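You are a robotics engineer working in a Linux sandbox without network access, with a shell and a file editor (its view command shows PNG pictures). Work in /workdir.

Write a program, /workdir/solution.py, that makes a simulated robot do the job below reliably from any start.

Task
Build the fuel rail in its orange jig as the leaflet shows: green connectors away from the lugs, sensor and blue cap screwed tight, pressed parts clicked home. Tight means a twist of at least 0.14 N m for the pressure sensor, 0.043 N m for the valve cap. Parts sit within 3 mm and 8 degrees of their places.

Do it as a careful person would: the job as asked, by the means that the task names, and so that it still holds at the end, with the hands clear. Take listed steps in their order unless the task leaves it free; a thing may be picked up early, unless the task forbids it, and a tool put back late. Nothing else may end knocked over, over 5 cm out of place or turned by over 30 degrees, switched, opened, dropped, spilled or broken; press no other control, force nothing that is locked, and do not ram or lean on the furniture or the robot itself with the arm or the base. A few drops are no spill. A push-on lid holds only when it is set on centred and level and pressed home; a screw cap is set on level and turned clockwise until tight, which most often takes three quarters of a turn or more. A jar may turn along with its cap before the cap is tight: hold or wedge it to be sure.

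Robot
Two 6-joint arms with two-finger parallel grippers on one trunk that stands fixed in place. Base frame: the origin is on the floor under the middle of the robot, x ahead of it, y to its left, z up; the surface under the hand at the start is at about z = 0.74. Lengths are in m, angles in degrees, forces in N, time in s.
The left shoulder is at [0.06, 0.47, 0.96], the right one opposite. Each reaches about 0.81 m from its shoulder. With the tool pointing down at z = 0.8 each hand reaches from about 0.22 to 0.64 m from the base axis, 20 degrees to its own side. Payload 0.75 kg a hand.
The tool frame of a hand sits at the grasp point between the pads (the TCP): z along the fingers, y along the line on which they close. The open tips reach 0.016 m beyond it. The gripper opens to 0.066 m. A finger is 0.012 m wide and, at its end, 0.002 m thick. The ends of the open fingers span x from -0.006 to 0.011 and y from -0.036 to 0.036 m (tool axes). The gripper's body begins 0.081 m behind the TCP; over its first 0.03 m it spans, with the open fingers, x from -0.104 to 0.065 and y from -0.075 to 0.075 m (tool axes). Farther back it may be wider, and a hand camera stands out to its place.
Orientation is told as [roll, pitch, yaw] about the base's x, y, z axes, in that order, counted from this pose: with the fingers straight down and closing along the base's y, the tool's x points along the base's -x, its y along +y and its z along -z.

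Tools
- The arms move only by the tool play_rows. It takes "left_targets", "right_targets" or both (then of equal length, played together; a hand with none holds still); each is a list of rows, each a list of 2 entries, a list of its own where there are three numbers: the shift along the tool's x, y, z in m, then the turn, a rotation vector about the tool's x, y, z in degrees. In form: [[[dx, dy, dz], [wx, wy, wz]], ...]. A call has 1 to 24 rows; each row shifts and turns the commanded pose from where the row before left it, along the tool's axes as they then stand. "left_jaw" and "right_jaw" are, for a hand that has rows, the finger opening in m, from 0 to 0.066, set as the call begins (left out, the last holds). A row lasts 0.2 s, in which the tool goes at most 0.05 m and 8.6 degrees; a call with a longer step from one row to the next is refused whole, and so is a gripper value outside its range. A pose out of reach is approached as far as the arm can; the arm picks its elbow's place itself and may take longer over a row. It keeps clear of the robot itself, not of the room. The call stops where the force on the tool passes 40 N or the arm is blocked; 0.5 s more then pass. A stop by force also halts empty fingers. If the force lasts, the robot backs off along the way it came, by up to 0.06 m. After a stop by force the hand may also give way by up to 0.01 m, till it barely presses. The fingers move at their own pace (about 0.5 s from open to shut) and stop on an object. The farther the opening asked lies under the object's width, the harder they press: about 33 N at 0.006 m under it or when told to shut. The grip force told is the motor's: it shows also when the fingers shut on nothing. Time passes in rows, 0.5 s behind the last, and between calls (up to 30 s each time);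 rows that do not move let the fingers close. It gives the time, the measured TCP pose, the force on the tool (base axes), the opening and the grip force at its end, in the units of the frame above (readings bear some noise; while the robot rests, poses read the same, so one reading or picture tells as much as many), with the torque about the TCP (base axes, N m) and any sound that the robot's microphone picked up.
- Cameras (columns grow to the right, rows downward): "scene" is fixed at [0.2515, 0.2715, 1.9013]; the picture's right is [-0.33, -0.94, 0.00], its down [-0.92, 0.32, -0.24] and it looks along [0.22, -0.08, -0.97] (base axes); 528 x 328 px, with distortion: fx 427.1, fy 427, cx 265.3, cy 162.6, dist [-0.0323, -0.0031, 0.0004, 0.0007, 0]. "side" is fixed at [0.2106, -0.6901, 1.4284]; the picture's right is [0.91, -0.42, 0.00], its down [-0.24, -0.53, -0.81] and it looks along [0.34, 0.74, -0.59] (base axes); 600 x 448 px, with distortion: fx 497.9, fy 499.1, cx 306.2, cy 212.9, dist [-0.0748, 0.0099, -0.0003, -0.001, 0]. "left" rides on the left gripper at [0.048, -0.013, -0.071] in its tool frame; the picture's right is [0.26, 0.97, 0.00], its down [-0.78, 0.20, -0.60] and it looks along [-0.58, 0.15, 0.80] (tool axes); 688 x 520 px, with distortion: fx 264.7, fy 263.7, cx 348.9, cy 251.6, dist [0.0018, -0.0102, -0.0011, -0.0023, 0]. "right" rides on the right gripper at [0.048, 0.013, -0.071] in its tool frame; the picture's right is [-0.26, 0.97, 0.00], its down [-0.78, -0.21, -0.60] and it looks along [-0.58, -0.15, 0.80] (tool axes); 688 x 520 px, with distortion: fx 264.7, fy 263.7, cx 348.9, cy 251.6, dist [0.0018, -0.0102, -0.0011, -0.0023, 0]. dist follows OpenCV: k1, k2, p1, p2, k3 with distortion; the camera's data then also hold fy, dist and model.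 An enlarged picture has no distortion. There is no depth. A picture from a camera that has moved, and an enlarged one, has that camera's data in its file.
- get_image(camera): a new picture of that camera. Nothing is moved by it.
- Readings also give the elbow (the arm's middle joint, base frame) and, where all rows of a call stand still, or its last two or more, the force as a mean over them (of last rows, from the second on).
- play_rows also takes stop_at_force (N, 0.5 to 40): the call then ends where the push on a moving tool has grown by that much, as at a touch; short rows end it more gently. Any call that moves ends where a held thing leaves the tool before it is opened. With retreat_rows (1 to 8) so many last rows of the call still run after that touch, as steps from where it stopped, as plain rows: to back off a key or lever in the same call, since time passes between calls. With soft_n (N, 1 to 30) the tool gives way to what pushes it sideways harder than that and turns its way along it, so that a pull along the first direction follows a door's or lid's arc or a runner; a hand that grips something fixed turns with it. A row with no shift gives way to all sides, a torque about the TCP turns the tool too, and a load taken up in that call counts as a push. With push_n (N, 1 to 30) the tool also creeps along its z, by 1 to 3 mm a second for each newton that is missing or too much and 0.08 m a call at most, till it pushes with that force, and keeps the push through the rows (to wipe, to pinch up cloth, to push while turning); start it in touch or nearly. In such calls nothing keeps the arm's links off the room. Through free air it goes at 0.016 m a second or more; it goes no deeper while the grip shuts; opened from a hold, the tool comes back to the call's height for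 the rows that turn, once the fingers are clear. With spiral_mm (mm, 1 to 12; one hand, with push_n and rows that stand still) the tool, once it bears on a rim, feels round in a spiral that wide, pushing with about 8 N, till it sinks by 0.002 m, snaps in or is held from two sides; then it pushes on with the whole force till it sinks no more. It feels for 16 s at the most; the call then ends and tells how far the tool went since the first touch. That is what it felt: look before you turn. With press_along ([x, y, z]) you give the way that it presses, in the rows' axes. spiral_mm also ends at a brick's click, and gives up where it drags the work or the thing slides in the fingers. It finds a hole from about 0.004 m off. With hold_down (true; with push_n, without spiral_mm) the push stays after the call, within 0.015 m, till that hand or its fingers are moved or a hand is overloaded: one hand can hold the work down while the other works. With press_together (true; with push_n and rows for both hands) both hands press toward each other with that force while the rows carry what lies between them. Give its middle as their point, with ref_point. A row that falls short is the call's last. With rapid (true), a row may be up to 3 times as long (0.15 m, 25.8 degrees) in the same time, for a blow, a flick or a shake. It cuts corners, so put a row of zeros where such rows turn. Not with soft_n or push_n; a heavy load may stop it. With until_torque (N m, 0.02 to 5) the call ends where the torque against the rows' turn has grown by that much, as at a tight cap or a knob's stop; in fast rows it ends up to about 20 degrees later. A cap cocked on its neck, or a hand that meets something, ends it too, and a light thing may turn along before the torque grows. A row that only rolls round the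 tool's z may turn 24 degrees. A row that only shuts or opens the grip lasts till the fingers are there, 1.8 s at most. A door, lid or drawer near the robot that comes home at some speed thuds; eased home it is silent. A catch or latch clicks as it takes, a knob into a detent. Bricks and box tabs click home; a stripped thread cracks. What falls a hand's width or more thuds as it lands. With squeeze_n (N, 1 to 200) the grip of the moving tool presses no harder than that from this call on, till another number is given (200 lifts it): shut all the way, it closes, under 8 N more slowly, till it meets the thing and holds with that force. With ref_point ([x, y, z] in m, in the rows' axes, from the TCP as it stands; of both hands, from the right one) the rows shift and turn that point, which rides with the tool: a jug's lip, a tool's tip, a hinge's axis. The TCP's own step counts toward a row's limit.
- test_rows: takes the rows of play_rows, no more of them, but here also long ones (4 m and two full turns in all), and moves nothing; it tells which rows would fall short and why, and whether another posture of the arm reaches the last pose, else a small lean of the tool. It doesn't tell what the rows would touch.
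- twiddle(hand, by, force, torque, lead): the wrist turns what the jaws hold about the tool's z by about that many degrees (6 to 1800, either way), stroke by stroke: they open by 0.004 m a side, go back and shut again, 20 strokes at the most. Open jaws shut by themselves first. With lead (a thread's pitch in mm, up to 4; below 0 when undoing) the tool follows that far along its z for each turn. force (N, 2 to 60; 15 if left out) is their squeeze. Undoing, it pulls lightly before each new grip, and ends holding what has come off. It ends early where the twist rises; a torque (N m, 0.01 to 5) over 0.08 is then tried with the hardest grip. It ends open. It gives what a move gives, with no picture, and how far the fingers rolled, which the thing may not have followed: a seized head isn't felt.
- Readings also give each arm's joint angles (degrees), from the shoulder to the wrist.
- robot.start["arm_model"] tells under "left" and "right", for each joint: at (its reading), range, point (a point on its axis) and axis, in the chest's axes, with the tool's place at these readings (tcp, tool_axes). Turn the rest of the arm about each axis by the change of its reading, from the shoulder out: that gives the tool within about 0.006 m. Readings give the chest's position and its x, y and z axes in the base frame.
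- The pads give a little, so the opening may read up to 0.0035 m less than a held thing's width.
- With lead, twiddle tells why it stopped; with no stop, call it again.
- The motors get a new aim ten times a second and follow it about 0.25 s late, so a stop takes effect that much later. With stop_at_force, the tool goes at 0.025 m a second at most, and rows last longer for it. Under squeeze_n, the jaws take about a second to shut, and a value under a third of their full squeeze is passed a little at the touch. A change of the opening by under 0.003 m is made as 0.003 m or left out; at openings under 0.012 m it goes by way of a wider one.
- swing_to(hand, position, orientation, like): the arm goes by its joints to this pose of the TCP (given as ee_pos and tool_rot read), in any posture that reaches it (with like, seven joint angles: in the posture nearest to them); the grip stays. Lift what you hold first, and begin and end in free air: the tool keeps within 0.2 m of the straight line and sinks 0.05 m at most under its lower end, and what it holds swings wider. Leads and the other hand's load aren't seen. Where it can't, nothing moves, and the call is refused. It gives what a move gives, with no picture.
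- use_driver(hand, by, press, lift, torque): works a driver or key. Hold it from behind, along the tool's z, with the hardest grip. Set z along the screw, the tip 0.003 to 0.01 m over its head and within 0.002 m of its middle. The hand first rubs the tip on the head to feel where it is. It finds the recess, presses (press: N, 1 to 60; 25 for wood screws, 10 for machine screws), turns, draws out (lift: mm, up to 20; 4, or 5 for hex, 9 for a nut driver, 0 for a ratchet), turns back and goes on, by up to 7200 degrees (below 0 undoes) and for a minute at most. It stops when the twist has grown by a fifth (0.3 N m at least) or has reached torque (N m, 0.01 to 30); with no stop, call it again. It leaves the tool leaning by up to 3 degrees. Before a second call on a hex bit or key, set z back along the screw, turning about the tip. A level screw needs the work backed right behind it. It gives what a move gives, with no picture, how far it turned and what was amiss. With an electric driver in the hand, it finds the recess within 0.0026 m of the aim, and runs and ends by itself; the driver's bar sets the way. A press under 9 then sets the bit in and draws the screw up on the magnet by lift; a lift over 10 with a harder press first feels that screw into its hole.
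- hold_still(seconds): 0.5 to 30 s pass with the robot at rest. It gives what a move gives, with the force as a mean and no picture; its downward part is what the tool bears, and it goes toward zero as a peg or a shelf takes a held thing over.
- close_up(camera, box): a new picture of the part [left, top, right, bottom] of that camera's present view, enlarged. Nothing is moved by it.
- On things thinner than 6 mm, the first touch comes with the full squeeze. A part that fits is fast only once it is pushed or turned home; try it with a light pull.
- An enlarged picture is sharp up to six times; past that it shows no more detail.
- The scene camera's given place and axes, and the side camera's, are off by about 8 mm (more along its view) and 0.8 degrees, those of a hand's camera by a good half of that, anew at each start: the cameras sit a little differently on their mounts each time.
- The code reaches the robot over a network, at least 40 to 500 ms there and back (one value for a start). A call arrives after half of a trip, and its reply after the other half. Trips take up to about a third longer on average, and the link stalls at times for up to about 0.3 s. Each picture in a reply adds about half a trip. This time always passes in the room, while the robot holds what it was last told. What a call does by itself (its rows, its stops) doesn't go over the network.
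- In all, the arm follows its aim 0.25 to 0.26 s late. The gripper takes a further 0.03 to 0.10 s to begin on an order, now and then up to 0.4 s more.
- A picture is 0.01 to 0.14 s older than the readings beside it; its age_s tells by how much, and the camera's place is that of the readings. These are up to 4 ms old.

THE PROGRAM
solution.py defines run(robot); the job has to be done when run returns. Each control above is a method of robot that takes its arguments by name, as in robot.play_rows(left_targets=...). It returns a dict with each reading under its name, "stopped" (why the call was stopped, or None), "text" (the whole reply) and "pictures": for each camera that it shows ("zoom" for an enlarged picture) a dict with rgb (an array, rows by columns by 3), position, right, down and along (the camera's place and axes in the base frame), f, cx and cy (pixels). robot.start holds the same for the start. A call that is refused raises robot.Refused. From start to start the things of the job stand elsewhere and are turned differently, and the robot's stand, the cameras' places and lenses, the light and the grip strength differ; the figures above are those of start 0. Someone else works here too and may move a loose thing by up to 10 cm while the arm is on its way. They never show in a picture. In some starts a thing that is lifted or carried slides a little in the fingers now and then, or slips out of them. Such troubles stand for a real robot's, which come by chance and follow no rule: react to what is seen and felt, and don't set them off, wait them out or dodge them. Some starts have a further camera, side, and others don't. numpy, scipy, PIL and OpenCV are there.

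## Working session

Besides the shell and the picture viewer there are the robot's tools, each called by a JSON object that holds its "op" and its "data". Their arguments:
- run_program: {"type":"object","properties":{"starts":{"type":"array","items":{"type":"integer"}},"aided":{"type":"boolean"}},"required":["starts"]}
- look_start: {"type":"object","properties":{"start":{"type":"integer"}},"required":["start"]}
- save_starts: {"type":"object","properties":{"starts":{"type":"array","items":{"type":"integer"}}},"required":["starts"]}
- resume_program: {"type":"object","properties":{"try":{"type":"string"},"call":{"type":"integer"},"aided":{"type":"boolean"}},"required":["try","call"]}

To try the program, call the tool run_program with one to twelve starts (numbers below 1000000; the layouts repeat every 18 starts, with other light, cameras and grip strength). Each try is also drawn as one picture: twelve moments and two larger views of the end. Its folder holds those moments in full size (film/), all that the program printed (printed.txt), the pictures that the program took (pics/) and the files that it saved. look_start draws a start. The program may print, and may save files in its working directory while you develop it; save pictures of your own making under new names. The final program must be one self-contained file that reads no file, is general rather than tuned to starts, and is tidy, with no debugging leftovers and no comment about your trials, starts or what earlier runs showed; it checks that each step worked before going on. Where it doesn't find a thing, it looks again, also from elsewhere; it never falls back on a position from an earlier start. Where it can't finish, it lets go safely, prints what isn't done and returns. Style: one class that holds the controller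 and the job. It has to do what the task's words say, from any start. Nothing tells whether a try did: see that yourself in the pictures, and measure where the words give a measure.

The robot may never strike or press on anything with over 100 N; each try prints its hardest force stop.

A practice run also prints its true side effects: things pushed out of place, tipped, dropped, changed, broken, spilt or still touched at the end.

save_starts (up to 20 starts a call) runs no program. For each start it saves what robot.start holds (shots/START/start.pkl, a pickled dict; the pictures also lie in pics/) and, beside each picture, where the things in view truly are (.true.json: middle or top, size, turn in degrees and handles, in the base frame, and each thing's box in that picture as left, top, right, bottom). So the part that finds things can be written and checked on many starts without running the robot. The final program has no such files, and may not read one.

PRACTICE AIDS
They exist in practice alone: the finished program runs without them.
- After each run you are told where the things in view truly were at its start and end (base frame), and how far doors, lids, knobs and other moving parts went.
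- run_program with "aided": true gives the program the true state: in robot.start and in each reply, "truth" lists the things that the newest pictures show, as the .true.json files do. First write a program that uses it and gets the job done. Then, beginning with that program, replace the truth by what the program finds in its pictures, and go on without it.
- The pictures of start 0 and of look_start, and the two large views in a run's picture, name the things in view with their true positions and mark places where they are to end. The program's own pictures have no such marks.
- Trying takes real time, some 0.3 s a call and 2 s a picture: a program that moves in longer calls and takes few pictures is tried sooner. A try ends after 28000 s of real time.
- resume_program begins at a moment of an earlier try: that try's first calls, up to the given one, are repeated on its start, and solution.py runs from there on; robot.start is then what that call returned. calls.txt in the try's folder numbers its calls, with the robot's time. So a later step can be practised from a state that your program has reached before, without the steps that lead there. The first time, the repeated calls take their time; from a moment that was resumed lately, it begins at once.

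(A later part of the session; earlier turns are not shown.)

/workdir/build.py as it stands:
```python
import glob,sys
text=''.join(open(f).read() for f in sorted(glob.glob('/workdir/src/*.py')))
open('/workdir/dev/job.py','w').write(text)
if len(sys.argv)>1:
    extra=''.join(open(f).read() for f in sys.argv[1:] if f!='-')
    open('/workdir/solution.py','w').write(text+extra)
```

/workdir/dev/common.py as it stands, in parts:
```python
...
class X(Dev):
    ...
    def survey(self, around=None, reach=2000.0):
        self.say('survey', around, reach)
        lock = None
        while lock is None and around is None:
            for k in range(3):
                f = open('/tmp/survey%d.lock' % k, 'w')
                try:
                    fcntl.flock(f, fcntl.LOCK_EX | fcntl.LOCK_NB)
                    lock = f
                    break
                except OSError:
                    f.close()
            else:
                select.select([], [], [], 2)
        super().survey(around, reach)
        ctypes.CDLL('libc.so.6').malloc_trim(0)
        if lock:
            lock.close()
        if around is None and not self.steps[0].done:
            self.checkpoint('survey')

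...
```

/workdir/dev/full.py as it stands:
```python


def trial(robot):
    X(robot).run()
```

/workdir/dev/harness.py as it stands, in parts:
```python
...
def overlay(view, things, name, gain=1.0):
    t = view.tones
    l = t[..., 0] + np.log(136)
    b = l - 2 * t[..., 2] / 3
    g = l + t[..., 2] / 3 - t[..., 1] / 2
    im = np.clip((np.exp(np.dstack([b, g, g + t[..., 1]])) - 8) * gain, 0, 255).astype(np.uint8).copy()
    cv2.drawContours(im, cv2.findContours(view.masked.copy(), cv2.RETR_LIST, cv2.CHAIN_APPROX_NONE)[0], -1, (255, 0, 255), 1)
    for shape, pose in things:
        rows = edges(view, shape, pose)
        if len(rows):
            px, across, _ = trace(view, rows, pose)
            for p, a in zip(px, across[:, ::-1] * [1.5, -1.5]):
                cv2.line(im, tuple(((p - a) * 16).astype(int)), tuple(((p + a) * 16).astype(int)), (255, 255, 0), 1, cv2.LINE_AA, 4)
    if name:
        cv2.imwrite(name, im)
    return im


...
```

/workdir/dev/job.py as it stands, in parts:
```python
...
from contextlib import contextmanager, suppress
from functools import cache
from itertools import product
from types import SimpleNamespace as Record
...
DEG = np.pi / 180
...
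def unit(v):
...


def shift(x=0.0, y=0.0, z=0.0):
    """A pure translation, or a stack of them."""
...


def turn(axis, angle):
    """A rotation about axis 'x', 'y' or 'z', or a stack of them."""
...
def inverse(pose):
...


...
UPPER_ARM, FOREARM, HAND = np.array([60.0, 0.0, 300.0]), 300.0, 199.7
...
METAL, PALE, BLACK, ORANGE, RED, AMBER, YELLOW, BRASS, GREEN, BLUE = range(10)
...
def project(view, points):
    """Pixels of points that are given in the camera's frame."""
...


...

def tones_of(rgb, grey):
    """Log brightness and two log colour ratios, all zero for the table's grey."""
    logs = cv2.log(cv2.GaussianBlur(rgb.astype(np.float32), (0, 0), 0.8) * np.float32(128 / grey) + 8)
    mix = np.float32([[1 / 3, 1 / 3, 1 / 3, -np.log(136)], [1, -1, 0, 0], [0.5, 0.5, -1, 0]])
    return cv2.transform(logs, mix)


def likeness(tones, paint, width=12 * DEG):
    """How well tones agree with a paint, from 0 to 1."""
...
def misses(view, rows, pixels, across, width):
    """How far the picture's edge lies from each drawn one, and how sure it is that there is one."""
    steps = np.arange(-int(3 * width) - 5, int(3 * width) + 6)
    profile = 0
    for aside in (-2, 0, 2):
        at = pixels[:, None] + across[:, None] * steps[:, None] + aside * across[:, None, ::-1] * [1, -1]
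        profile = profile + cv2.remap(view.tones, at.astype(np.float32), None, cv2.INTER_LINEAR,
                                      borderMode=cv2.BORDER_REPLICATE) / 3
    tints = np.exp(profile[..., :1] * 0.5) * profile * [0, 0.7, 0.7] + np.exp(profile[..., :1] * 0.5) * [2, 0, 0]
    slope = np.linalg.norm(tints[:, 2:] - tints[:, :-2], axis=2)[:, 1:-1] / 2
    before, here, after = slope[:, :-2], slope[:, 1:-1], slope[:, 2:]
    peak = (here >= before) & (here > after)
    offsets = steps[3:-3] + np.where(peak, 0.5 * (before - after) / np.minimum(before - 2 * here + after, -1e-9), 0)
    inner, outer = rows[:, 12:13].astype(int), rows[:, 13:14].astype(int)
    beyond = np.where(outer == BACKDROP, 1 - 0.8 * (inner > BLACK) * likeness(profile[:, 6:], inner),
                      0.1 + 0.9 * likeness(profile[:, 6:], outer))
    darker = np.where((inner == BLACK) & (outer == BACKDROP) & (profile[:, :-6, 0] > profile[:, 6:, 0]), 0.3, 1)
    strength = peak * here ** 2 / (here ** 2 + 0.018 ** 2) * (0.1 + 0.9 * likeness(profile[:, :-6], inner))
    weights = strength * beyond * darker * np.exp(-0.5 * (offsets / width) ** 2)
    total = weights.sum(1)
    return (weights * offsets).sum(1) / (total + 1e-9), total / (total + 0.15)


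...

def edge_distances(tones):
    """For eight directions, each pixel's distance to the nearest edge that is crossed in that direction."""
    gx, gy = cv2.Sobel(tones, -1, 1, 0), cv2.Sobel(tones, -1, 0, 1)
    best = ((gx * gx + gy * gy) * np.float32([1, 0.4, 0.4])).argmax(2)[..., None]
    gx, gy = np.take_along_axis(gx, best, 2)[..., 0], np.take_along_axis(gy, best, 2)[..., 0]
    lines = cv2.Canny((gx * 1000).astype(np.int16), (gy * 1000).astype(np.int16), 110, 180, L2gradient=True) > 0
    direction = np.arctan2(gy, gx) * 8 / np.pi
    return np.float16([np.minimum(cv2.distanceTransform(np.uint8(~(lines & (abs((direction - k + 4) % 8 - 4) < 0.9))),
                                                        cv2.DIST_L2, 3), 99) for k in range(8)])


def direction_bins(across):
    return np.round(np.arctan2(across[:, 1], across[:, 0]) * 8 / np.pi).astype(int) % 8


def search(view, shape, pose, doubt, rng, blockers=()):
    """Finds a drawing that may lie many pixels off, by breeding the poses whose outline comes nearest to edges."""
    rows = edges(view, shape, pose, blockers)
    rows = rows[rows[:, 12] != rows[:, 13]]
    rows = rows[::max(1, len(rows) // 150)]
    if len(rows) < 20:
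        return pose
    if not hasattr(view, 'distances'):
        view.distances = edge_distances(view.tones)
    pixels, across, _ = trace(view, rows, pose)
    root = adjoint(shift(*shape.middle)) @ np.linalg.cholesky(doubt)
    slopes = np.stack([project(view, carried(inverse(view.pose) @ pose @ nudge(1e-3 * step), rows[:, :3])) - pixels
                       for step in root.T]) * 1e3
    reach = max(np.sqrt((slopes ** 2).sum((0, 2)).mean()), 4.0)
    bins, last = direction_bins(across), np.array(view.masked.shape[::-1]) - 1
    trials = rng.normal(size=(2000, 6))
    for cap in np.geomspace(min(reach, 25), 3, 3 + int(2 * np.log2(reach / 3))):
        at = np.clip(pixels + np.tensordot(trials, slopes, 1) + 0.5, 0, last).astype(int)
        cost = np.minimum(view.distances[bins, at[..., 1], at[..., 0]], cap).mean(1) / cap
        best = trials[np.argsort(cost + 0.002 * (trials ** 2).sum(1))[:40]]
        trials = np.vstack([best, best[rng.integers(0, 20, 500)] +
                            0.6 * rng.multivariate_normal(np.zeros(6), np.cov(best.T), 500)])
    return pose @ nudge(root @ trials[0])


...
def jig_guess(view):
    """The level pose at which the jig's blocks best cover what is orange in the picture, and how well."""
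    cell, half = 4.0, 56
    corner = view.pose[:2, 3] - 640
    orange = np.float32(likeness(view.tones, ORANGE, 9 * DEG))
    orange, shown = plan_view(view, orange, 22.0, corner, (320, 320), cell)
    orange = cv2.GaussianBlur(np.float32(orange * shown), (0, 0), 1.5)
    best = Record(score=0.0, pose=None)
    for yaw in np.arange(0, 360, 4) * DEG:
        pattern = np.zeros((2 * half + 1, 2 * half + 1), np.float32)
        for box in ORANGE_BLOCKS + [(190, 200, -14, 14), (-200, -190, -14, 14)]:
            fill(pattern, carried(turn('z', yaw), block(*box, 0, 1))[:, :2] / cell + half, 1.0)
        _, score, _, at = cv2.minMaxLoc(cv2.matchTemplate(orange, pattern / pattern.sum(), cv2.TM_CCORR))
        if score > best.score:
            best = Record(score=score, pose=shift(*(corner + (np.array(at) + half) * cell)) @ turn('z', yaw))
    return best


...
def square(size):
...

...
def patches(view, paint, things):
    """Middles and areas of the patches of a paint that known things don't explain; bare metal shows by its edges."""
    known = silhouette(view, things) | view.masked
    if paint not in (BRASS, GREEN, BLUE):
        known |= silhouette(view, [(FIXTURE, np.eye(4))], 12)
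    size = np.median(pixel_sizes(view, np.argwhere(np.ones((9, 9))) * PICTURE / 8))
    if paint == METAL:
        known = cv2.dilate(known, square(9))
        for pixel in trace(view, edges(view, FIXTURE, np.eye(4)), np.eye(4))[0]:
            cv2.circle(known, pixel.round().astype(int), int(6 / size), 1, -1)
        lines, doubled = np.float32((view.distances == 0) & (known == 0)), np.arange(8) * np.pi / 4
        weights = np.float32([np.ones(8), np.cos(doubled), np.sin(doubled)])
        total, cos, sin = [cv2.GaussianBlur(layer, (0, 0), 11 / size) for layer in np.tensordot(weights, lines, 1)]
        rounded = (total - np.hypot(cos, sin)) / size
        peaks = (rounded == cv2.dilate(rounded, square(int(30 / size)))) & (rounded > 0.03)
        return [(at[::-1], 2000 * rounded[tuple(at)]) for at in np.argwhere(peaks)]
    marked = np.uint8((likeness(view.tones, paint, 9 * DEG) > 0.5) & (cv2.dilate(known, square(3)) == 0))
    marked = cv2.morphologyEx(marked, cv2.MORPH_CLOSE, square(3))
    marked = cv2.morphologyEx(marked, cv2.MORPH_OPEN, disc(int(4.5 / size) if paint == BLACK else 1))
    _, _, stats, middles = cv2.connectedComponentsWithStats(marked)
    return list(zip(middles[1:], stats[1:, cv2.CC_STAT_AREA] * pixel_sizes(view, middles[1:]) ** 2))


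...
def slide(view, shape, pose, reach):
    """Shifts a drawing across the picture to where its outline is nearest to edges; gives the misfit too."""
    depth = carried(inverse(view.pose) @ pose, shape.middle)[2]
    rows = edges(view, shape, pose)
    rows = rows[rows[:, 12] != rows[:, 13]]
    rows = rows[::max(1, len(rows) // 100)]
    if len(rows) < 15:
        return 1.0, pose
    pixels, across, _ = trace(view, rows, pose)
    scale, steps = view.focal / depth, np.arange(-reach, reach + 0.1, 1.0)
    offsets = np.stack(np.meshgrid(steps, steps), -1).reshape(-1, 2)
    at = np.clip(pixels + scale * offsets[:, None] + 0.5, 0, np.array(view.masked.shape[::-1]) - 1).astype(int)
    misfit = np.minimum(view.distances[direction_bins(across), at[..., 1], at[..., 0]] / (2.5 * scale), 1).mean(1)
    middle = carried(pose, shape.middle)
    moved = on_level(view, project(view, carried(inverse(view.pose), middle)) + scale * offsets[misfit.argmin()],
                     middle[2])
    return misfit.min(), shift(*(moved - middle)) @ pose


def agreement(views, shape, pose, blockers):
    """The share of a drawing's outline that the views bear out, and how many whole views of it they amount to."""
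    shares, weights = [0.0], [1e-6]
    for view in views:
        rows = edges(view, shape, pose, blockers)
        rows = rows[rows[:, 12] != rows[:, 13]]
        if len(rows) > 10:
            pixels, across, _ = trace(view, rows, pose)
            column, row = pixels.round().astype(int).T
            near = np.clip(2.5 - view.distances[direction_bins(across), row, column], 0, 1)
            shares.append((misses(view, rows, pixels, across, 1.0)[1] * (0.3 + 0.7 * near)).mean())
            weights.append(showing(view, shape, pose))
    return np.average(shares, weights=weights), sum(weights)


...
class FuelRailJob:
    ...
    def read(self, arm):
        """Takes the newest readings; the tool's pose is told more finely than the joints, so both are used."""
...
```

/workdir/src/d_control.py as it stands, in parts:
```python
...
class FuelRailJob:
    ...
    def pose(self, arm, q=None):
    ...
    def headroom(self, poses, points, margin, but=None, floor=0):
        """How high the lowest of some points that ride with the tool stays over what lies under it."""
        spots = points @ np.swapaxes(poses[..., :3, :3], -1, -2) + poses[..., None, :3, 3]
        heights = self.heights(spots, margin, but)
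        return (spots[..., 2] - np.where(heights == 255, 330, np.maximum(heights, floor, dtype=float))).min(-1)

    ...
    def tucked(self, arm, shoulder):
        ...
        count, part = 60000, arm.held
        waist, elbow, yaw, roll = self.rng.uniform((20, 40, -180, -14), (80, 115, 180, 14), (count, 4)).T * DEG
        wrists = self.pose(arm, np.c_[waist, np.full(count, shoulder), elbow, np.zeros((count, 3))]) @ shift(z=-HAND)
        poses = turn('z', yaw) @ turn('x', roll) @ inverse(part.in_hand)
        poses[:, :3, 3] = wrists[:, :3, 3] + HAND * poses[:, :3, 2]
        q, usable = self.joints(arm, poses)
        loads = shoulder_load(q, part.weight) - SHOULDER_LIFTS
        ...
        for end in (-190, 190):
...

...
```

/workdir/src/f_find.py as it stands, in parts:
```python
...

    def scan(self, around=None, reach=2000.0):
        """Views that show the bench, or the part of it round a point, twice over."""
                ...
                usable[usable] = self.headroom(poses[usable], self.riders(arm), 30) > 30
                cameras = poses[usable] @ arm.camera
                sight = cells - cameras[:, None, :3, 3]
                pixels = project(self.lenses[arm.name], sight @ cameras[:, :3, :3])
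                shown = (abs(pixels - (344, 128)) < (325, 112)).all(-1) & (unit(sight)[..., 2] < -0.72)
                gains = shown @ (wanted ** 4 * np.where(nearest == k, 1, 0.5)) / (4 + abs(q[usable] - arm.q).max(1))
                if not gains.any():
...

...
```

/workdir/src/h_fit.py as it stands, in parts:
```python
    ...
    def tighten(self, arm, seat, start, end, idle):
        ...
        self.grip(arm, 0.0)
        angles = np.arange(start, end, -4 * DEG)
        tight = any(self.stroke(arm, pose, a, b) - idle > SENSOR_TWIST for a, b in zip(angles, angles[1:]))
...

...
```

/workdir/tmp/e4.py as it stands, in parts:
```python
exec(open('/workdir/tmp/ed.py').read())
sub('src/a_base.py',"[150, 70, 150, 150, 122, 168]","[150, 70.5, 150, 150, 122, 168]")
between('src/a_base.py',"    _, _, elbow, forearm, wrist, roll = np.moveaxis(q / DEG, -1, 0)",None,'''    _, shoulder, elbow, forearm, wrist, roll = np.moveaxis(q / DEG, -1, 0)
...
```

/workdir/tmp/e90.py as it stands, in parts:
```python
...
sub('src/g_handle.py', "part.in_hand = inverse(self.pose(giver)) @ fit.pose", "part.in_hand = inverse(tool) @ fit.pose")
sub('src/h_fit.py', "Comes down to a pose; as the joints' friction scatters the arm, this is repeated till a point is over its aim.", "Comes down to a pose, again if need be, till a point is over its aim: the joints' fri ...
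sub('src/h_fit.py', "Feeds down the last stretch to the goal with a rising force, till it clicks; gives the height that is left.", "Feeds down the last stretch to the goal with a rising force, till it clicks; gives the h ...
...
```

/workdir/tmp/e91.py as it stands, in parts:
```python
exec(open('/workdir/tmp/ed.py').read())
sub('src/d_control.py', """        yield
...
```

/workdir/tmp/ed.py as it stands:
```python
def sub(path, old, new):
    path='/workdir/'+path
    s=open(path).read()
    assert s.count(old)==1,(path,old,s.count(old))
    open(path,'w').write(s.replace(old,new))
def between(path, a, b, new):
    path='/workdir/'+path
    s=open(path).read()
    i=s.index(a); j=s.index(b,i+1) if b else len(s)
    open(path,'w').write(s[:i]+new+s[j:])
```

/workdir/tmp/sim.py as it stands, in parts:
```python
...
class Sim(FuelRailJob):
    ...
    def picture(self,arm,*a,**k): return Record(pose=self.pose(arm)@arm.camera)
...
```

View /workdir/runs/059_start118/film.png

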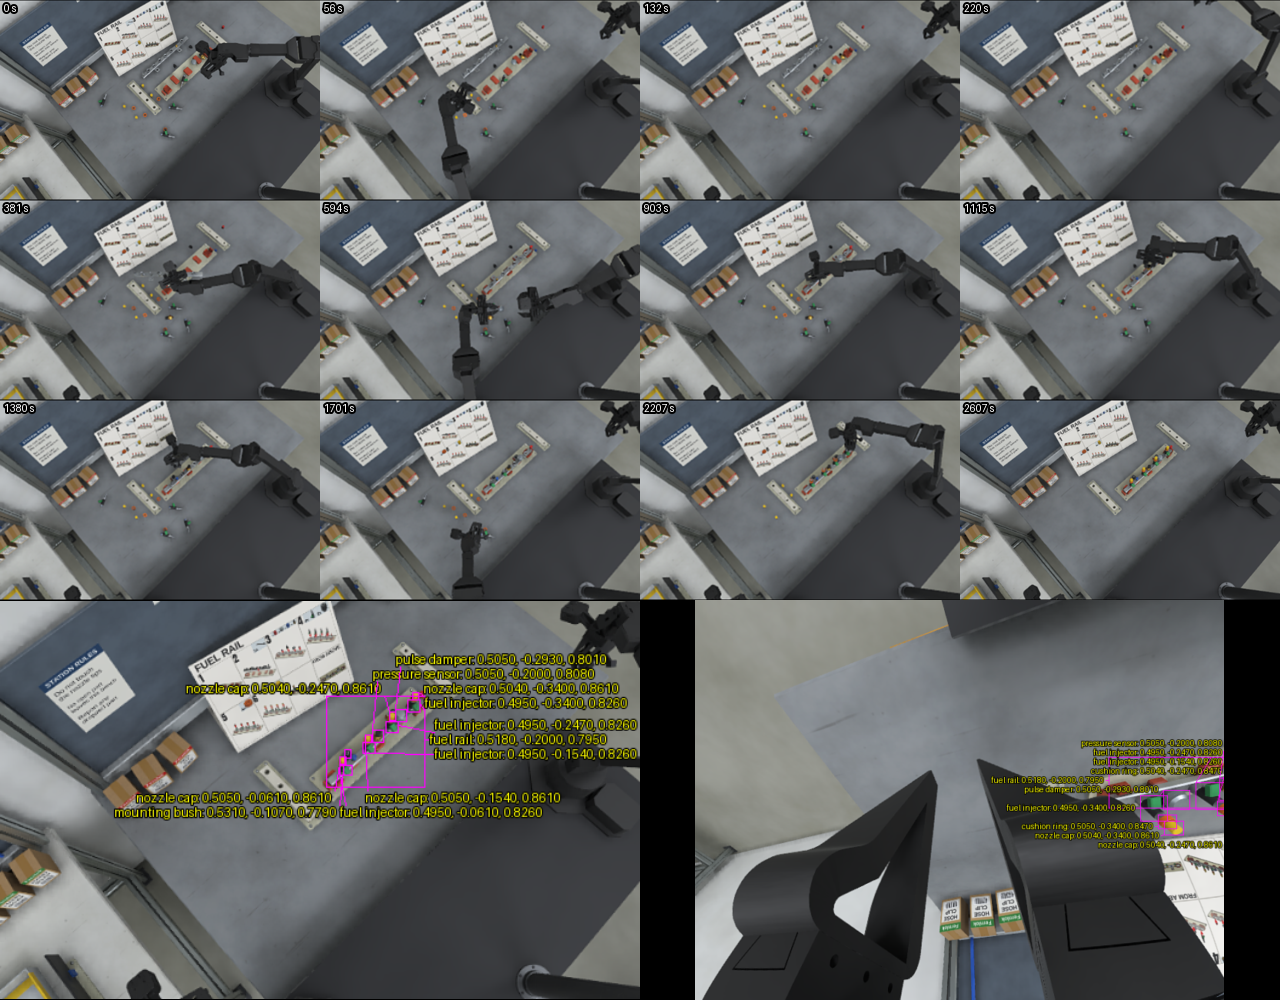

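```bash
cd /workdir; grep -l -i "crack" runs/*/log.txt | head; echo; grep -h "  screw" runs/0[45]*/log.txt | awk '{m=0; for(i=6;i<=NF;i++){ if($i ~ /\[/) break; if($i+0>m) m=$i+0}; print m}' | sort -n | tail -15 | tr '\n' ' '; echo; python3 tmp/tp.py runs/059_start121 310 336 | cut -c1-200; python3 tmp/tp.py runs/059_start120 130 142 | cut -c1-200
```

```text
0.45 0.5 0.5 0.51 0.54 0.56 0.56 0.56 0.57 0.57 0.61 0.65 0.66 0.74 0.74 
310 swing_to right rows 0 max mm 0 deg 0.0 t 640.0 pos [0.4557, -0.0661, 0.8173] rot [-3.3, 1.0, -108.5] w 0.0132 ff 33.1 F [0.9, 0.6, 0.9]  
311 play_rows right rows 15 max mm 10 deg 7.5 t 643.7 pos [0.4607, -0.0644, 0.8179] rot [1.3, 4.4, -18.9] w 0.0231 ff 0.0 F [-22.4, -20.5, -0.3]  
312 play_rows right rows 14 max mm 6 deg 7.6 t 647.3 pos [0.4582, -0.0594, 0.817] rot [4.5, -0.4, 71.2] w 0.0231 ff 0.0 F [19.3, 18.8, -1.0]  
313 play_rows right rows 1 max mm 0 deg 0.0 t 648.4 pos [0.458, -0.0595, 0.8159] rot [4.5, -0.5, 71.5] w 0.0126 ff 32.9 F [-5.9, -5.1, -0.9]  
314 play_rows right rows 24 max mm 10 deg 7.9 t 654.0 pos [0.456, -0.0669, 0.815] rot [-3.6, 0.7, -108.4] w 0.0126 ff 33.8 F [1.8, 1.0, -2.6]  
315 swing_to right rows 0 max mm 0 deg 0.0 t 655.0 pos [0.4559, -0.0669, 0.8153] rot [-3.6, 0.7, -108.6] w 0.0126 ff 32.6 F [-0.1, -0.5, -0.7]  
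316 play_rows right rows 15 max mm 20 deg 7.6 t 658.8 pos [0.461, -0.064, 0.8192] rot [1.3, 4.3, -19.0] w 0.0234 ff 0.0 F [-21.0, -20.3, 0.8]  
317 play_rows right rows 14 max mm 6 deg 7.6 t 662.3 pos [0.4585, -0.0587, 0.8224] rot [4.3, -0.6, 71.6] w 0.0234 ff 0.2 F [-12.4, -12.7, -2.0]  
318 play_rows right rows 1 max mm 0 deg 0.0 t 663.5 pos [0.4585, -0.0587, 0.8225] rot [4.4, -0.7, 71.5] w 0.0129 ff 32.8 F [4.8, 3.5, 2.0]  
319 play_rows right rows 24 max mm 15 deg 8.1 t 669.0 pos [0.4545, -0.0741, 0.8217] rot [-3.7, -0.3, -107.9] w 0.0108 ff 32.7 F [2.4, -2.5, 4.0]  
320 swing_to right rows 0 max mm 0 deg 0.0 t 670.4 pos [0.4547, -0.0781, 0.8219] rot [-3.8, -1.2, -108.2] w 0.0 ff 23.0 F [-7.0, -6.4, -0.1] stopped (right hand): the held thing left the tool; the com
321 play_rows right rows 15 max mm 19 deg 7.6 t 674.2 pos [0.4634, -0.0702, 0.8161] rot [0.4, 4.3, -19.7] w 0.0234 ff 0.9 F [-5.0, -7.3, 3.0]  
322 play_rows right rows 14 max mm 6 deg 7.6 t 677.7 pos [0.4569, -0.0635, 0.8151] rot [4.7, 0.7, 71.2] w 0.0231 ff 0.0 F [15.7, 15.1, -0.3]  
323 play_rows right rows 1 max mm 0 deg 0.0 t 678.9 pos [0.4567, -0.0637, 0.8147] rot [4.7, 0.7, 71.2] w 0.0129 ff 33.3 F [20.2, 19.9, 0.9]  
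324 play_rows right rows 24 max mm 11 deg 7.8 t 683.7 pos [0.4516, -0.0569, 0.8189] rot [-1.8, 4.0, -67.1] w 0.0105 ff 33.0 F [-17.0, -16.3, -3.5] stopped in row 21 (right hand): the force on the tool
325 swing_to right rows 0 max mm 0 deg 0.0 t 684.6 pos [0.4516, -0.0569, 0.8193] rot [-1.7, 3.9, -66.8] w 0.0102 ff 33.4 F [1.1, 0.8, -2.0]  
326 swing_to right rows 0 max mm 0 deg 0.0 t 685.6 pos [0.4517, -0.0568, 0.8193] rot [-1.7, 3.9, -66.9] w 0.0102 ff 33.2 F [2.3, 2.5, -2.8]  
327 play_rows right rows 17 max mm 20 deg 8.0 t 689.8 pos [0.4601, -0.0652, 0.8191] rot [0.0, 4.3, -34.2] w 0.0234 ff 0.1 F [-12.7, -12.3, 0.6]  
328 play_rows right rows 16 max mm 6 deg 7.6 t 693.7 pos [0.4583, -0.06, 0.8194] rot [4.3, -0.4, 71.5] w 0.0234 ff 0.1 F [3.2, 2.5, -0.5]  
329 play_rows right rows 1 max mm 0 deg 0.0 t 694.8 pos [0.458, -0.0597, 0.8195] rot [4.3, -0.5, 71.5] w 0.0132 ff 33.2 F [-2.8, -2.5, 0.0]  
330 play_rows right rows 24 max mm 11 deg 7.9 t 700.4 pos [0.4543, -0.0738, 0.8197] rot [-3.8, -0.6, -107.6] w 0.0108 ff 33.2 F [-3.4, -7.5, 0.2]  
331 swing_to right rows 0 max mm 0 deg 0.0 t 701.4 pos [0.4543, -0.0783, 0.8194] rot [-4.0, -1.5, -107.7] w 0.0 ff 24.0 F [0.7, -2.7, 5.0]  
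332 play_rows right rows 15 max mm 17 deg 7.5 t 705.2 pos [0.4607, -0.0639, 0.819] rot [1.2, 4.4, -19.0] w 0.0231 ff 0.0 F [-19.5, -19.6, 1.0]  
333 play_rows right rows 14 max mm 6 deg 7.6 t 708.7 pos [0.4585, -0.0601, 0.819] rot [4.2, -0.4, 71.2] w 0.0231 ff 0.0 F [1.0, 0.6, -1.7]  
334 play_rows right rows 1 max mm 0 deg 0.0 t 709.9 pos [0.458, -0.0596, 0.8195] rot [4.4, -0.4, 71.2] w 0.0132 ff 32.7 F [-20.1, -18.4, 0.2]  
335 play_rows right rows 24 max mm 11 deg 7.9 t 715.5 pos [0.4563, -0.0655, 0.819] rot [-3.0, 1.0, -107.5] w 0.0132 ff 33.3 F [23.4, 22.4, -0.6]  
336 swing_to right rows 0 max mm 0 deg 0.0 t 716.4 pos [0.4563, -0.0655, 0.819] rot [-3.0, 1.1, -107.7] w 0.0132 ff 33.3 F [-1.0, -0.4, 0.1]  
131 swing_to right rows 0 max mm 0 deg 0.0 t 327.3 pos [0.5526, -0.0456, 0.8168] rot [-7.6, -40.6, 55.4] w 0.051 ff 0.0 F [-1.5, -0.9, -0.8]  
132 play_rows right rows 11 max mm 21 deg 1.2 t 330.4 pos [0.5752, -0.0221, 0.7787] rot [-7.8, -40.4, 55.4] w 0.031 ff 0.0 F [-5.2, -4.9, -1.1]  
133 play_rows right rows 1 max mm 0 deg 0.0 t 331.8 pos [0.5759, -0.0213, 0.7796] rot [-7.7, -40.8, 55.3] w 0.0216 ff 33.3 F [-1.2, -0.5, 0.5]  
134 play_rows right rows 6 max mm 23 deg 1.5 t 334.0 pos [0.587, -0.0142, 0.8095] rot [-8.1, -40.7, 55.2] w 0.0216 ff 33.0 F [-1.6, -2.1, -5.4]  
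135 play_rows right rows 15 max mm 26 deg 2.1 t 343.7 pos [0.4473, 0.1144, 0.8195] rot [-8.5, -42.0, 71.1] w 0.0216 ff 32.4 F [-3.1, -4.5, -2.5]  
136 play_rows right rows 22 max mm 33 deg 5.4 t 350.6 pos [0.4085, 0.0117, 0.9004] rot [-8.0, -38.0, 145.3] w 0.0216 ff 32.9 F [-23.9, -20.5, -5.3]  
137 play_rows right rows 22 max mm 47 deg 5.0 t 353.4 pos [0.3871, -0.1307, 0.8824] rot [-1.3, -43.8, 177.4] w 0.0216 ff 33.0 F [-17.3, -13.2, -3.4] stopped in row 10 (right hand): the force on the to
138 swing_to right rows 0 max mm 0 deg 0.0 t 354.6 pos [0.3874, -0.1302, 0.883] rot [-1.4, -43.7, 177.4] w 0.0216 ff 32.9 F [5.6, 3.1, -3.8]  
139 play_rows right rows 21 max mm 41 deg 4.9 t 357.1 pos [0.3882, -0.1191, 0.992] rot [-3.0, -43.3, 174.6] w 0.0216 ff 32.9 F [-8.9, -4.3, -15.5]  
140 swing_to right rows 0 max mm 0 deg 0.0 t 358.3 pos [0.3889, -0.1179, 0.9947] rot [-3.7, -42.9, 175.0] w 0.0216 ff 33.3 F [-3.6, -2.4, -6.3]  
141 play_rows right rows 19 max mm 35 deg 4.9 t 360.1 pos [0.3793, -0.1201, 1.0296] rot [-5.7, -42.0, 175.2] w 0.0216 ff 32.9 F [22.0, 18.1, -5.2]  
142 swing_to right rows 0 max mm 0 deg 0.0 t 361.2 pos [0.38, -0.1191, 1.033] rot [-6.4, -41.5, 175.4] w 0.0216 ff 32.7 F [-21.6, -13.3, -13.2]  
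```

```bash
cd /workdir; cat tmp/bench.py tmp/replay.py tmp/t1.py; grep -n "tones\b\|distances" src/*.py | grep -v "^src/c_vision.py" ; free -m; for d in runs/059_*; do grep surveyed $d/log.txt | tail -1 | cut -c1-100; done
```

```text
__name__='x'
exec(open('/workdir/tmp/replay.py').read())
import glob,re
def survey_state(S,k=-1):
    d=glob.glob('/workdir/runs/03[678]_start%d'%S)[0]
    L=open(d+'/log.txt').read().split('\n')
    first=[int(l.split()[0][1:]) for l in L if 'STEP' in l]
    n=[int(l.split()[0][1:]) for l in L if 'checkpoint survey' in l]
    n0=[int(l.split()[0][1:]) for l in L if 'survey None' in l]
    n=[k for k in n if not first or k<=first[0]]
    return d,n0[:len(n)],n
def load(S,k=0):
    d,n0,n=survey_state(S)
    job=offline(d+'/state%04d.pkl'%n[k]); ref=offline(d+'/state%04d.pkl'%n[-1])
    views=views_of(job,d,n0[k],n[k])
    for p in job.parts: p.pose=None
    for a in job.arms: a.sightings=a.sightings[:8]
    for v in views: job.sight_jig(v)
    return job,ref,views
if sys.argv[1:] and sys.argv[1].isdigit():
  for S in map(int,sys.argv[1:]):
    job,ref,views=load(S)
    t=time.process_time(); merits={}
    rec=job.recognise
    def recognise(kind,*a):
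        f=rec(kind,*a); merits.setdefault(kind,[]).append(round(float(f.merit),2)); return f
    job.recognise=recognise; job.look_at=lambda part: print("  LOOK",part.kind,r1(part.pose[:3,3])); job.examine=lambda *a: False
    job.find_parts(views,LIKELY)
    odd=[(p.kind,r1(p.pose[:3,3])) for p in job.parts if p.pose is not None and not any(q.kind==p.kind and q.pose is not None and np.linalg.norm((p.pose-q.pose)[:3,3])<4 for q in ref.parts)]
    print(S,'%.0fs'%(time.process_time()-t),'missing',[p.kind for p in job.parts if p.pose is None],'odd',odd,{k:v for k,v in merits.items() if min(v)<0.6},flush=True)
exec(open('/workdir/tmp/t1.py').read())
class Replay:
    Refused=KeyError
    def __init__(self,d):
        self.f=open(d+'/tape.pkl','rb'); self.start=pickle.load(self.f)[2]; self.n=0; self.clock=0
    def __getattr__(self,name):
        def go(**k):
            nm,kk,r=pickle.load(self.f); assert nm==name,(nm,name,self.n)
            self.n+=1; self.clock=r.get('clock',0)
            r['pictures']={c:{**p,'rgb':cv2.imdecode(p['rgb'],1)} for c,p in r['pictures'].items()}
            return r
        return go
def views_of(job,d,n0,n1):
    """views of the close-ups between calls n0 and n1, with the job's calibration"""
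    f=open(d+'/tape.pkl','rb'); pickle.load(f); out=[]
    for n in range(1,n1+1):
        nm,k,r=pickle.load(f)
        if nm!='close_up':
            job.reading=r
            if n>n0-3:
                for a in job.arms: job.read(a)
        elif n>n0:
            shot=r['pictures']['zoom']; shot['rgb']=cv2.imdecode(shot['rgb'],1)
            v=job.view_of(job.arms[k['camera']=='right'],shot); v.n=n; out.append(v)
    return out
import sys; sys.path.insert(0,'/workdir/dev')
import os; os.chdir('/tmp')
src=open('/workdir/dev/job.py').read()+open('/workdir/dev/harness.py').read()+open('/workdir/dev/common.py').read()
exec(src)
class R: 
    n=0; clock=0; Refused=Exception
def offline(path, tape=None):
    r=R(); f=open(os.path.dirname(path)+'/tape.pkl','rb'); r.start=pickle.load(f)[2]
    job=X.restore(r,path); return job
src/d_control.py:167:        view.tones = tones_of(shot['rgb'], arm.grey)
src/f_find.py:13:            light, a, b = np.moveaxis(view.tones, -1, 0)
src/f_find.py:106:            view.distances = edge_distances(view.tones)
src/f_find.py:170:        view.distances, poses, best = edge_distances(view.tones), np.reshape(poses, (-1, 4, 4)), Record(merit=-1.0)
               total        used        free      shared  buff/cache   available
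Mem:            3984         403        3024          13         825        3581
Swap:              0           0           0
#213 t=468 cpu=120 surveyed; missing [] rss 489 114
#203 t=405 cpu=116 surveyed; missing [] rss 495 117
#117 t=207 cpu=71 surveyed; missing [] rss 505 105
#722 t=1460 cpu=189 surveyed; missing [] rss 475 116
#421 t=995 cpu=181 surveyed; missing [] rss 515 117
#439 t=897 cpu=133 surveyed; missing [] rss 465 117
#367 t=856 cpu=154 surveyed; missing [] rss 488 117
#362 t=781 cpu=157 surveyed; missing [] rss 508 117
#136 t=276 cpu=96 surveyed; missing [] rss 489 114
#648 t=1463 cpu=199 surveyed; missing [] rss 513 116
#623 t=1248 cpu=185 surveyed; missing [] rss 507 117
#117 t=232 cpu=89 surveyed; missing [] rss 510 105
```

```bash
cd /workdir; sed -i "s/'%.0fs'%(time.process_time()-t),/'%.0fs'%(time.process_time()-t),'rss',resource.getrusage(0).ru_maxrss\/\/1000,/" tmp/bench.py; (python3 tmp/bench.py 2 > tmp/b2_old.txt 2>&1 &) ; python3 tmp/bench.py 5 > tmp/b5_old.txt 2>&1; sleep 15; cat tmp/b2_old.txt tmp/b5_old.txt
cat > tmp/e92.py <<'EOF'
exec(open('/workdir/tmp/ed.py').read())
sub('src/a_base.py', "from functools import cache\n", "from functools import cache, lru_cache\n")
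sub('src/c_vision.py', '''def tones_of(rgb, grey):
    """Log brightness and two log colour ratios, all zero for the table's grey."""
    logs = cv2.log(cv2.GaussianBlur(rgb.astype(np.float32), (0, 0), 0.8) * np.float32(128 / grey) + 8)
''', '''@lru_cache(8)
def tones_of(photo):
    """Log brightness and two log colour ratios of a photo (its bytes, size and table's grey), zero for that grey."""
    data, size, grey = photo
    rgb = cv2.GaussianBlur(np.frombuffer(data, np.uint8).reshape(size).astype(np.float32), (0, 0), 0.8)
    logs = cv2.log(cv2.transform(rgb, np.c_[np.diag(128 / np.array(grey)), np.full(3, 8)]))
''')
sub('src/c_vision.py', "cv2.remap(view.tones, at.astype", "cv2.remap(tones_of(view.photo), at.astype")
sub('src/c_vision.py', '''def edge_distances(tones):
    """For eight directions, each pixel's distance to the nearest edge that is crossed in that direction."""
    gx, gy''', '''@lru_cache(40)
def edge_lines(photo):
    """The pixels on edges, with one bit for each of eight directions in which they are crossed."""
    tones = tones_of(photo)
    gx, gy''')
between('src/c_vision.py', "    return np.float16([np.minimum(cv2.distanceTransform", "def direction_bins", '''    return np.packbits([lines & (abs((direction - k + 4) % 8 - 4) < 0.9) for k in range(8)], axis=0)


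@lru_cache(6)
def edge_distances(photo):
    """For eight directions, each pixel's distance to the nearest edge that is crossed in that direction."""
    return np.array([np.minimum(cv2.distanceTransform(1 - lines, cv2.DIST_L2, 3), 99).astype(np.float16)
                     for lines in np.unpackbits(edge_lines(photo), axis=0)])


''')
sub('src/c_vision.py', """    if not hasattr(view, 'distances'):
        view.distances = edge_distances(view.tones)
""", "")
sub('src/c_vision.py', "np.minimum(view.distances[bins, at", "np.minimum(edge_distances(view.photo)[bins, at")
sub('src/c_vision.py', "likeness(view.tones, ORANGE", "likeness(tones_of(view.photo), ORANGE")
sub('src/c_vision.py', """        lines, doubled = np.float32((view.distances == 0) & (known == 0)), np.arange(8) * np.pi / 4
""", """        lines, doubled = np.unpackbits(edge_lines(view.photo) * (known == 0), axis=0), np.arange(8) * np.pi / 4
""")
sub('src/c_vision.py', """    marked = np.uint8((likeness(view.tones, paint, 9 * DEG) > 0.5) & (cv2.dilate(known, square(3)) == 0))
""", """    marked = np.uint8((likeness(tones_of(view.photo), paint, 9 * DEG) > 0.5) & (cv2.dilate(known, square(3)) == 0))
""")
sub('src/c_vision.py', """    misfit = np.minimum(view.distances[direction_bins(across), at[..., 1], at[..., 0]] / (2.5 * scale), 1).mean(1)
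""", """    distances = edge_distances(view.photo)[direction_bins(across), at[..., 1], at[..., 0]]
    misfit = np.minimum(distances / (2.5 * scale), 1).mean(1)
""")
sub('src/c_vision.py', "2.5 - view.distances[direction_bins", "2.5 - edge_distances(view.photo)[direction_bins")
sub('src/d_control.py', "        view.tones = tones_of(shot['rgb'], arm.grey)\n", "        view.photo = np.uint8(shot['rgb']).tobytes(), shot['rgb'].shape, tuple(arm.grey)\n")
sub('src/f_find.py', "np.moveaxis(view.tones, -1, 0)", "np.moveaxis(tones_of(view.photo), -1, 0)")
sub('src/f_find.py', """        for view in views:
            view.distances = edge_distances(view.tones)
""", "")
sub('src/f_find.py', "view.distances, poses, best = edge_distances(view.tones), np.reshape", "poses, best = np.reshape")
sub('dev/harness.py', "t = view.tones", "t = tones_of(view.photo)")
EOF
python3 tmp/e92.py; python3 build.py; grep -n "view.tones\|view.distances" dev/job.py; (python3 tmp/bench.py 2 > tmp/b2_new.txt 2>&1 &) ; python3 tmp/bench.py 5 > tmp/b5_new.txt 2>&1; sleep 15; cat tmp/b2_new.txt tmp/b5_new.txt
```

```text
2 59s rss 472 missing [] odd [] {'injector': [0.57, 0.61, 0.61, 0.56]}
5 50s rss 471 missing [] odd [] {'injector': [0.64, 0.61, 0.56, 0.52, 0.44]}
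2 67s rss 271 missing [] odd [] {'injector': [0.57, 0.61, 0.61, 0.56]}
5 53s rss 285 missing [] odd [] {'injector': [0.64, 0.61, 0.56, 0.52, 0.44]}
```

```bash
cd /workdir; cat > tmp/e93.py <<'EOF'
exec(open('/workdir/tmp/ed.py').read())
sub('src/c_vision.py', "@lru_cache(8)", "@lru_cache(6)")
sub('src/c_vision.py', "@lru_cache(6)\ndef edge_distances", "@lru_cache(4)\ndef edge_distances")
sub('src/c_vision.py', "@lru_cache(40)", "@lru_cache(36)")
sub('src/d_control.py', '''stays over what lies under it."""
''', '''stays over what lies under it."""
        if len(poses) > 400:
            return np.concatenate([self.headroom(half, points, margin, but, floor) for half in np.array_split(poses, 2)])
'''.replace("            return np.concatenate([self.headroom(half, points, margin, but, floor) for half in np.array_split(poses, 2)])\n", "            return np.hstack([self.headroom(half, points, margin, but, floor) for half in np.array_split(poses, 2)])\n"))
sub('src/d_control.py', """        wrists = self.pose(arm, np.c_[waist, np.full(count, shoulder), elbow, np.zeros((count, 3))]) @ shift(z=-HAND)
        poses = turn('z', yaw) @ turn('x', roll) @ inverse(part.in_hand)
        poses[:, :3, 3] = wrists[:, :3, 3] + HAND * poses[:, :3, 2]
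""", """        postures = np.c_[waist, np.full(count, shoulder), elbow, np.zeros((count, 3))]
        wrists = np.vstack([self.pose(arm, q)[:, :3] @ (0, 0, -HAND, 1) for q in np.array_split(postures, 20)])
        poses = turn('z', yaw) @ turn('x', roll) @ inverse(part.in_hand)
        poses[:, :3, 3] = wrists + HAND * poses[:, :3, 2]
""")
sub('src/h_fit.py', "angles = np.arange(start, end, -4 * DEG)", "angles = np.arange(start, end, -2.5 * DEG)")
EOF
python3 tmp/e93.py; python3 build.py; grep -n "headroom(" src/*.py | cut -c1-170; python3 tmp/mem.py;  (python3 tmp/bench.py 2 > tmp/b2_new.txt 2>&1 &) ; python3 tmp/bench.py 5 > tmp/b5_new.txt 2>&1; sleep 20; cat tmp/b2_new.txt tmp/b5_new.txt
```

```text
src/d_control.py:249:    def headroom(self, poses, points, margin, but=None, floor=0):
src/d_control.py:252:            return np.hstack([self.headroom(half, points, margin, but, floor) for half in np.array_split(poses, 2)])
src/d_control.py:388:            lack = min(22, 8 + length / 8) - self.headroom(probes, riders, 20, floor=floor * (length > 150)).min()
src/d_control.py:415:        rows = rows[self.headroom(poses[rows], self.riders(arm)[::2], 20) > 12]
src/e_setup.py:38:            reached &= (self.headroom(poses, self.riders(arm), 40) > 60) & (abs(q[:, 3]) < 100 * DEG)
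src/f_find.py:41:            heights -= [self.headroom(row, shape.skin[::6], 0) for row in poses]
src/f_find.py:137:                usable[usable] = self.headroom(poses[usable], self.riders(arm), 30) > 30
src/f_find.py:217:                usable &= self.headroom(poses, self.riders(arm), 20) > 15
src/g_handle.py:17:                room = self.headroom(poses[rows], fingers(opening), 1, part)
src/g_handle.py:21:                cost[rows] += price * (self.headroom(poses[rows], fingers(wide), margin, part) < 0.8)
src/g_handle.py:22:            room = self.headroom(poses[rows], HAND_SKIN, 6, part)
src/g_handle.py:84:                if cost[k] < best.cost and all(self.headroom(options[k], self.riders(arm), 30) > 25 and
src/g_handle.py:85:                                               self.headroom(options[k] @ shift(z=-130), HAND_SKIN, 5) > 0
src/g_handle.py:136:        return poses[np.argmax(self.headroom(poses, self.riders(arm), 5, part) > 6)]
src/g_handle.py:232:        self.move(arm, shift(z=1 - self.headroom(self.pose(arm), self.riders(arm), 1)) @ self.pose(arm), 4)
import (93, 43)
restored (98, 45)
grasps rail kept 0 peak 7 MB 0.9s (100, 45)
grasps injector kept 1 peak 13 MB 8.0s (100, 45)
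grasps sensor kept 1 peak 3 MB 1.3s (101, 45)
grasps ring kept 0 peak 1 MB 0.2s (101, 45)
grasps nozzle cap kept 1 peak 4 MB 0.4s (104, 45)
grasps inlet cap kept 1 peak 4 MB 0.4s (105, 45)
grasps valve cap kept 1 peak 4 MB 0.5s (106, 45)
grasps bush kept 1 peak 3 MB 0.8s (107, 45)
grasps damper kept 0 peak 2 MB 1.0s (107, 45)
fitting kept 12 peak 32 MB 0.2s (135, 47)
picking kept 0 peak 3 MB 0.0s (135, 47)
tucked kept 3 peak 48 MB 2.0s (145, 48)
setting kept 3 peak 34 MB 7.5s (152, 49)
fitting kept 12 peak 19 MB 0.1s (152, 49)
picking kept 0 peak 6 MB 0.1s (152, 49)
shove kept 0 peak 16 MB 0.0s (158, 49)
touch kept 0 peak 22 MB 1.1s (159, 49)
look_at kept 6 peak 20 MB 1.0s (159, 49)
scan kept 3 peak 142 MB 3.7s (149, 49)
307 {0: [0, 1, 3, 6], 1: [0, 20, 30]}
5 56s rss 259 missing [] odd [] {'injector': [0.64, 0.61, 0.56, 0.52, 0.44]}
```

```bash
cd /workdir; cat tmp/b2_new.txt; cat > tmp/e94.py <<'EOF'
exec(open('/workdir/tmp/ed.py').read())
sub('src/f_find.py', """                cameras = poses[usable] @ arm.camera
                sight = cells - cameras[:, None, :3, 3]
                pixels = project(self.lenses[arm.name], sight @ cameras[:, :3, :3])
                shown = (abs(pixels - (344, 128)) < (325, 112)).all(-1) & (unit(sight)[..., 2] < -0.72)
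""", """                shown = np.reshape([self.overlooks(arm, pose, cells) for pose in poses[usable]], (-1, len(cells)))
""")
sub('src/f_find.py', """    def scan(self, around=None""", '''    def overlooks(self, arm, pose, points):
        """Which points the camera, with the tool at this pose, sees steeply and in the upper half of its picture."""
        camera = pose @ arm.camera
        sight = points - camera[:3, 3]
        pixels = project(self.lenses[arm.name], sight @ camera[:3, :3])
        return (abs(pixels - (344, 128)) < (325, 112)).all(1) & (unit(sight)[:, 2] < -0.72)

    def scan(self, around=None''')
EOF
python3 tmp/e94.py; python3 build.py; python3 tmp/mem.py | tail -4; awk 'length>120 {print FILENAME": "FNR": "length}' src/*.py; timeout 500 python3 tmp/sim.py 3 2>&1 | tail -3
```

```text
2 75s rss 262 missing [] odd [] {'injector': [0.57, 0.61, 0.61, 0.56]}
touch kept 0 peak 22 MB 1.0s (160, 49)
look_at kept 6 peak 20 MB 1.0s (160, 49)
scan kept 3 peak 19 MB 3.9s (160, 49)
173 {0: [0, 1, 3, 6], 1: [0, 20, 30]}
3 OK 142s grips 36 rail 1 asides 1 ['limit travel [ 26.  55.  32.  46. 126.  76.]'] ['r [56, 55, 56, 8, 42, -11](10.58)->[54, 55, 58, -2, 108, 161] load 9.06 roll 12 max 12 n44', 'r [54, 55, 58, -2, 108, 161](9.06)->[53, 28, 95, -17, 82, 148] load 7.12 roll 0 max 12 n13', 'seat r [36, 30, 106, 20, 17, -24] 7.91'] 
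```

```bash
cd /workdir; sed -i 's/while lock is None and around is None:/while False:/' dev/common.py; python3 build.py dev/harness.py dev/common.py dev/full.py; cp -r src src_bak10; (setsid nohup bash -c 'for i in $(seq 1 1000); do echo $(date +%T) $(free -m | awk "/Mem/{print \$3, \$7}"); sleep 4; done' > tmp/memlog.txt 2>&1 &)
```

```text
(no output)
```

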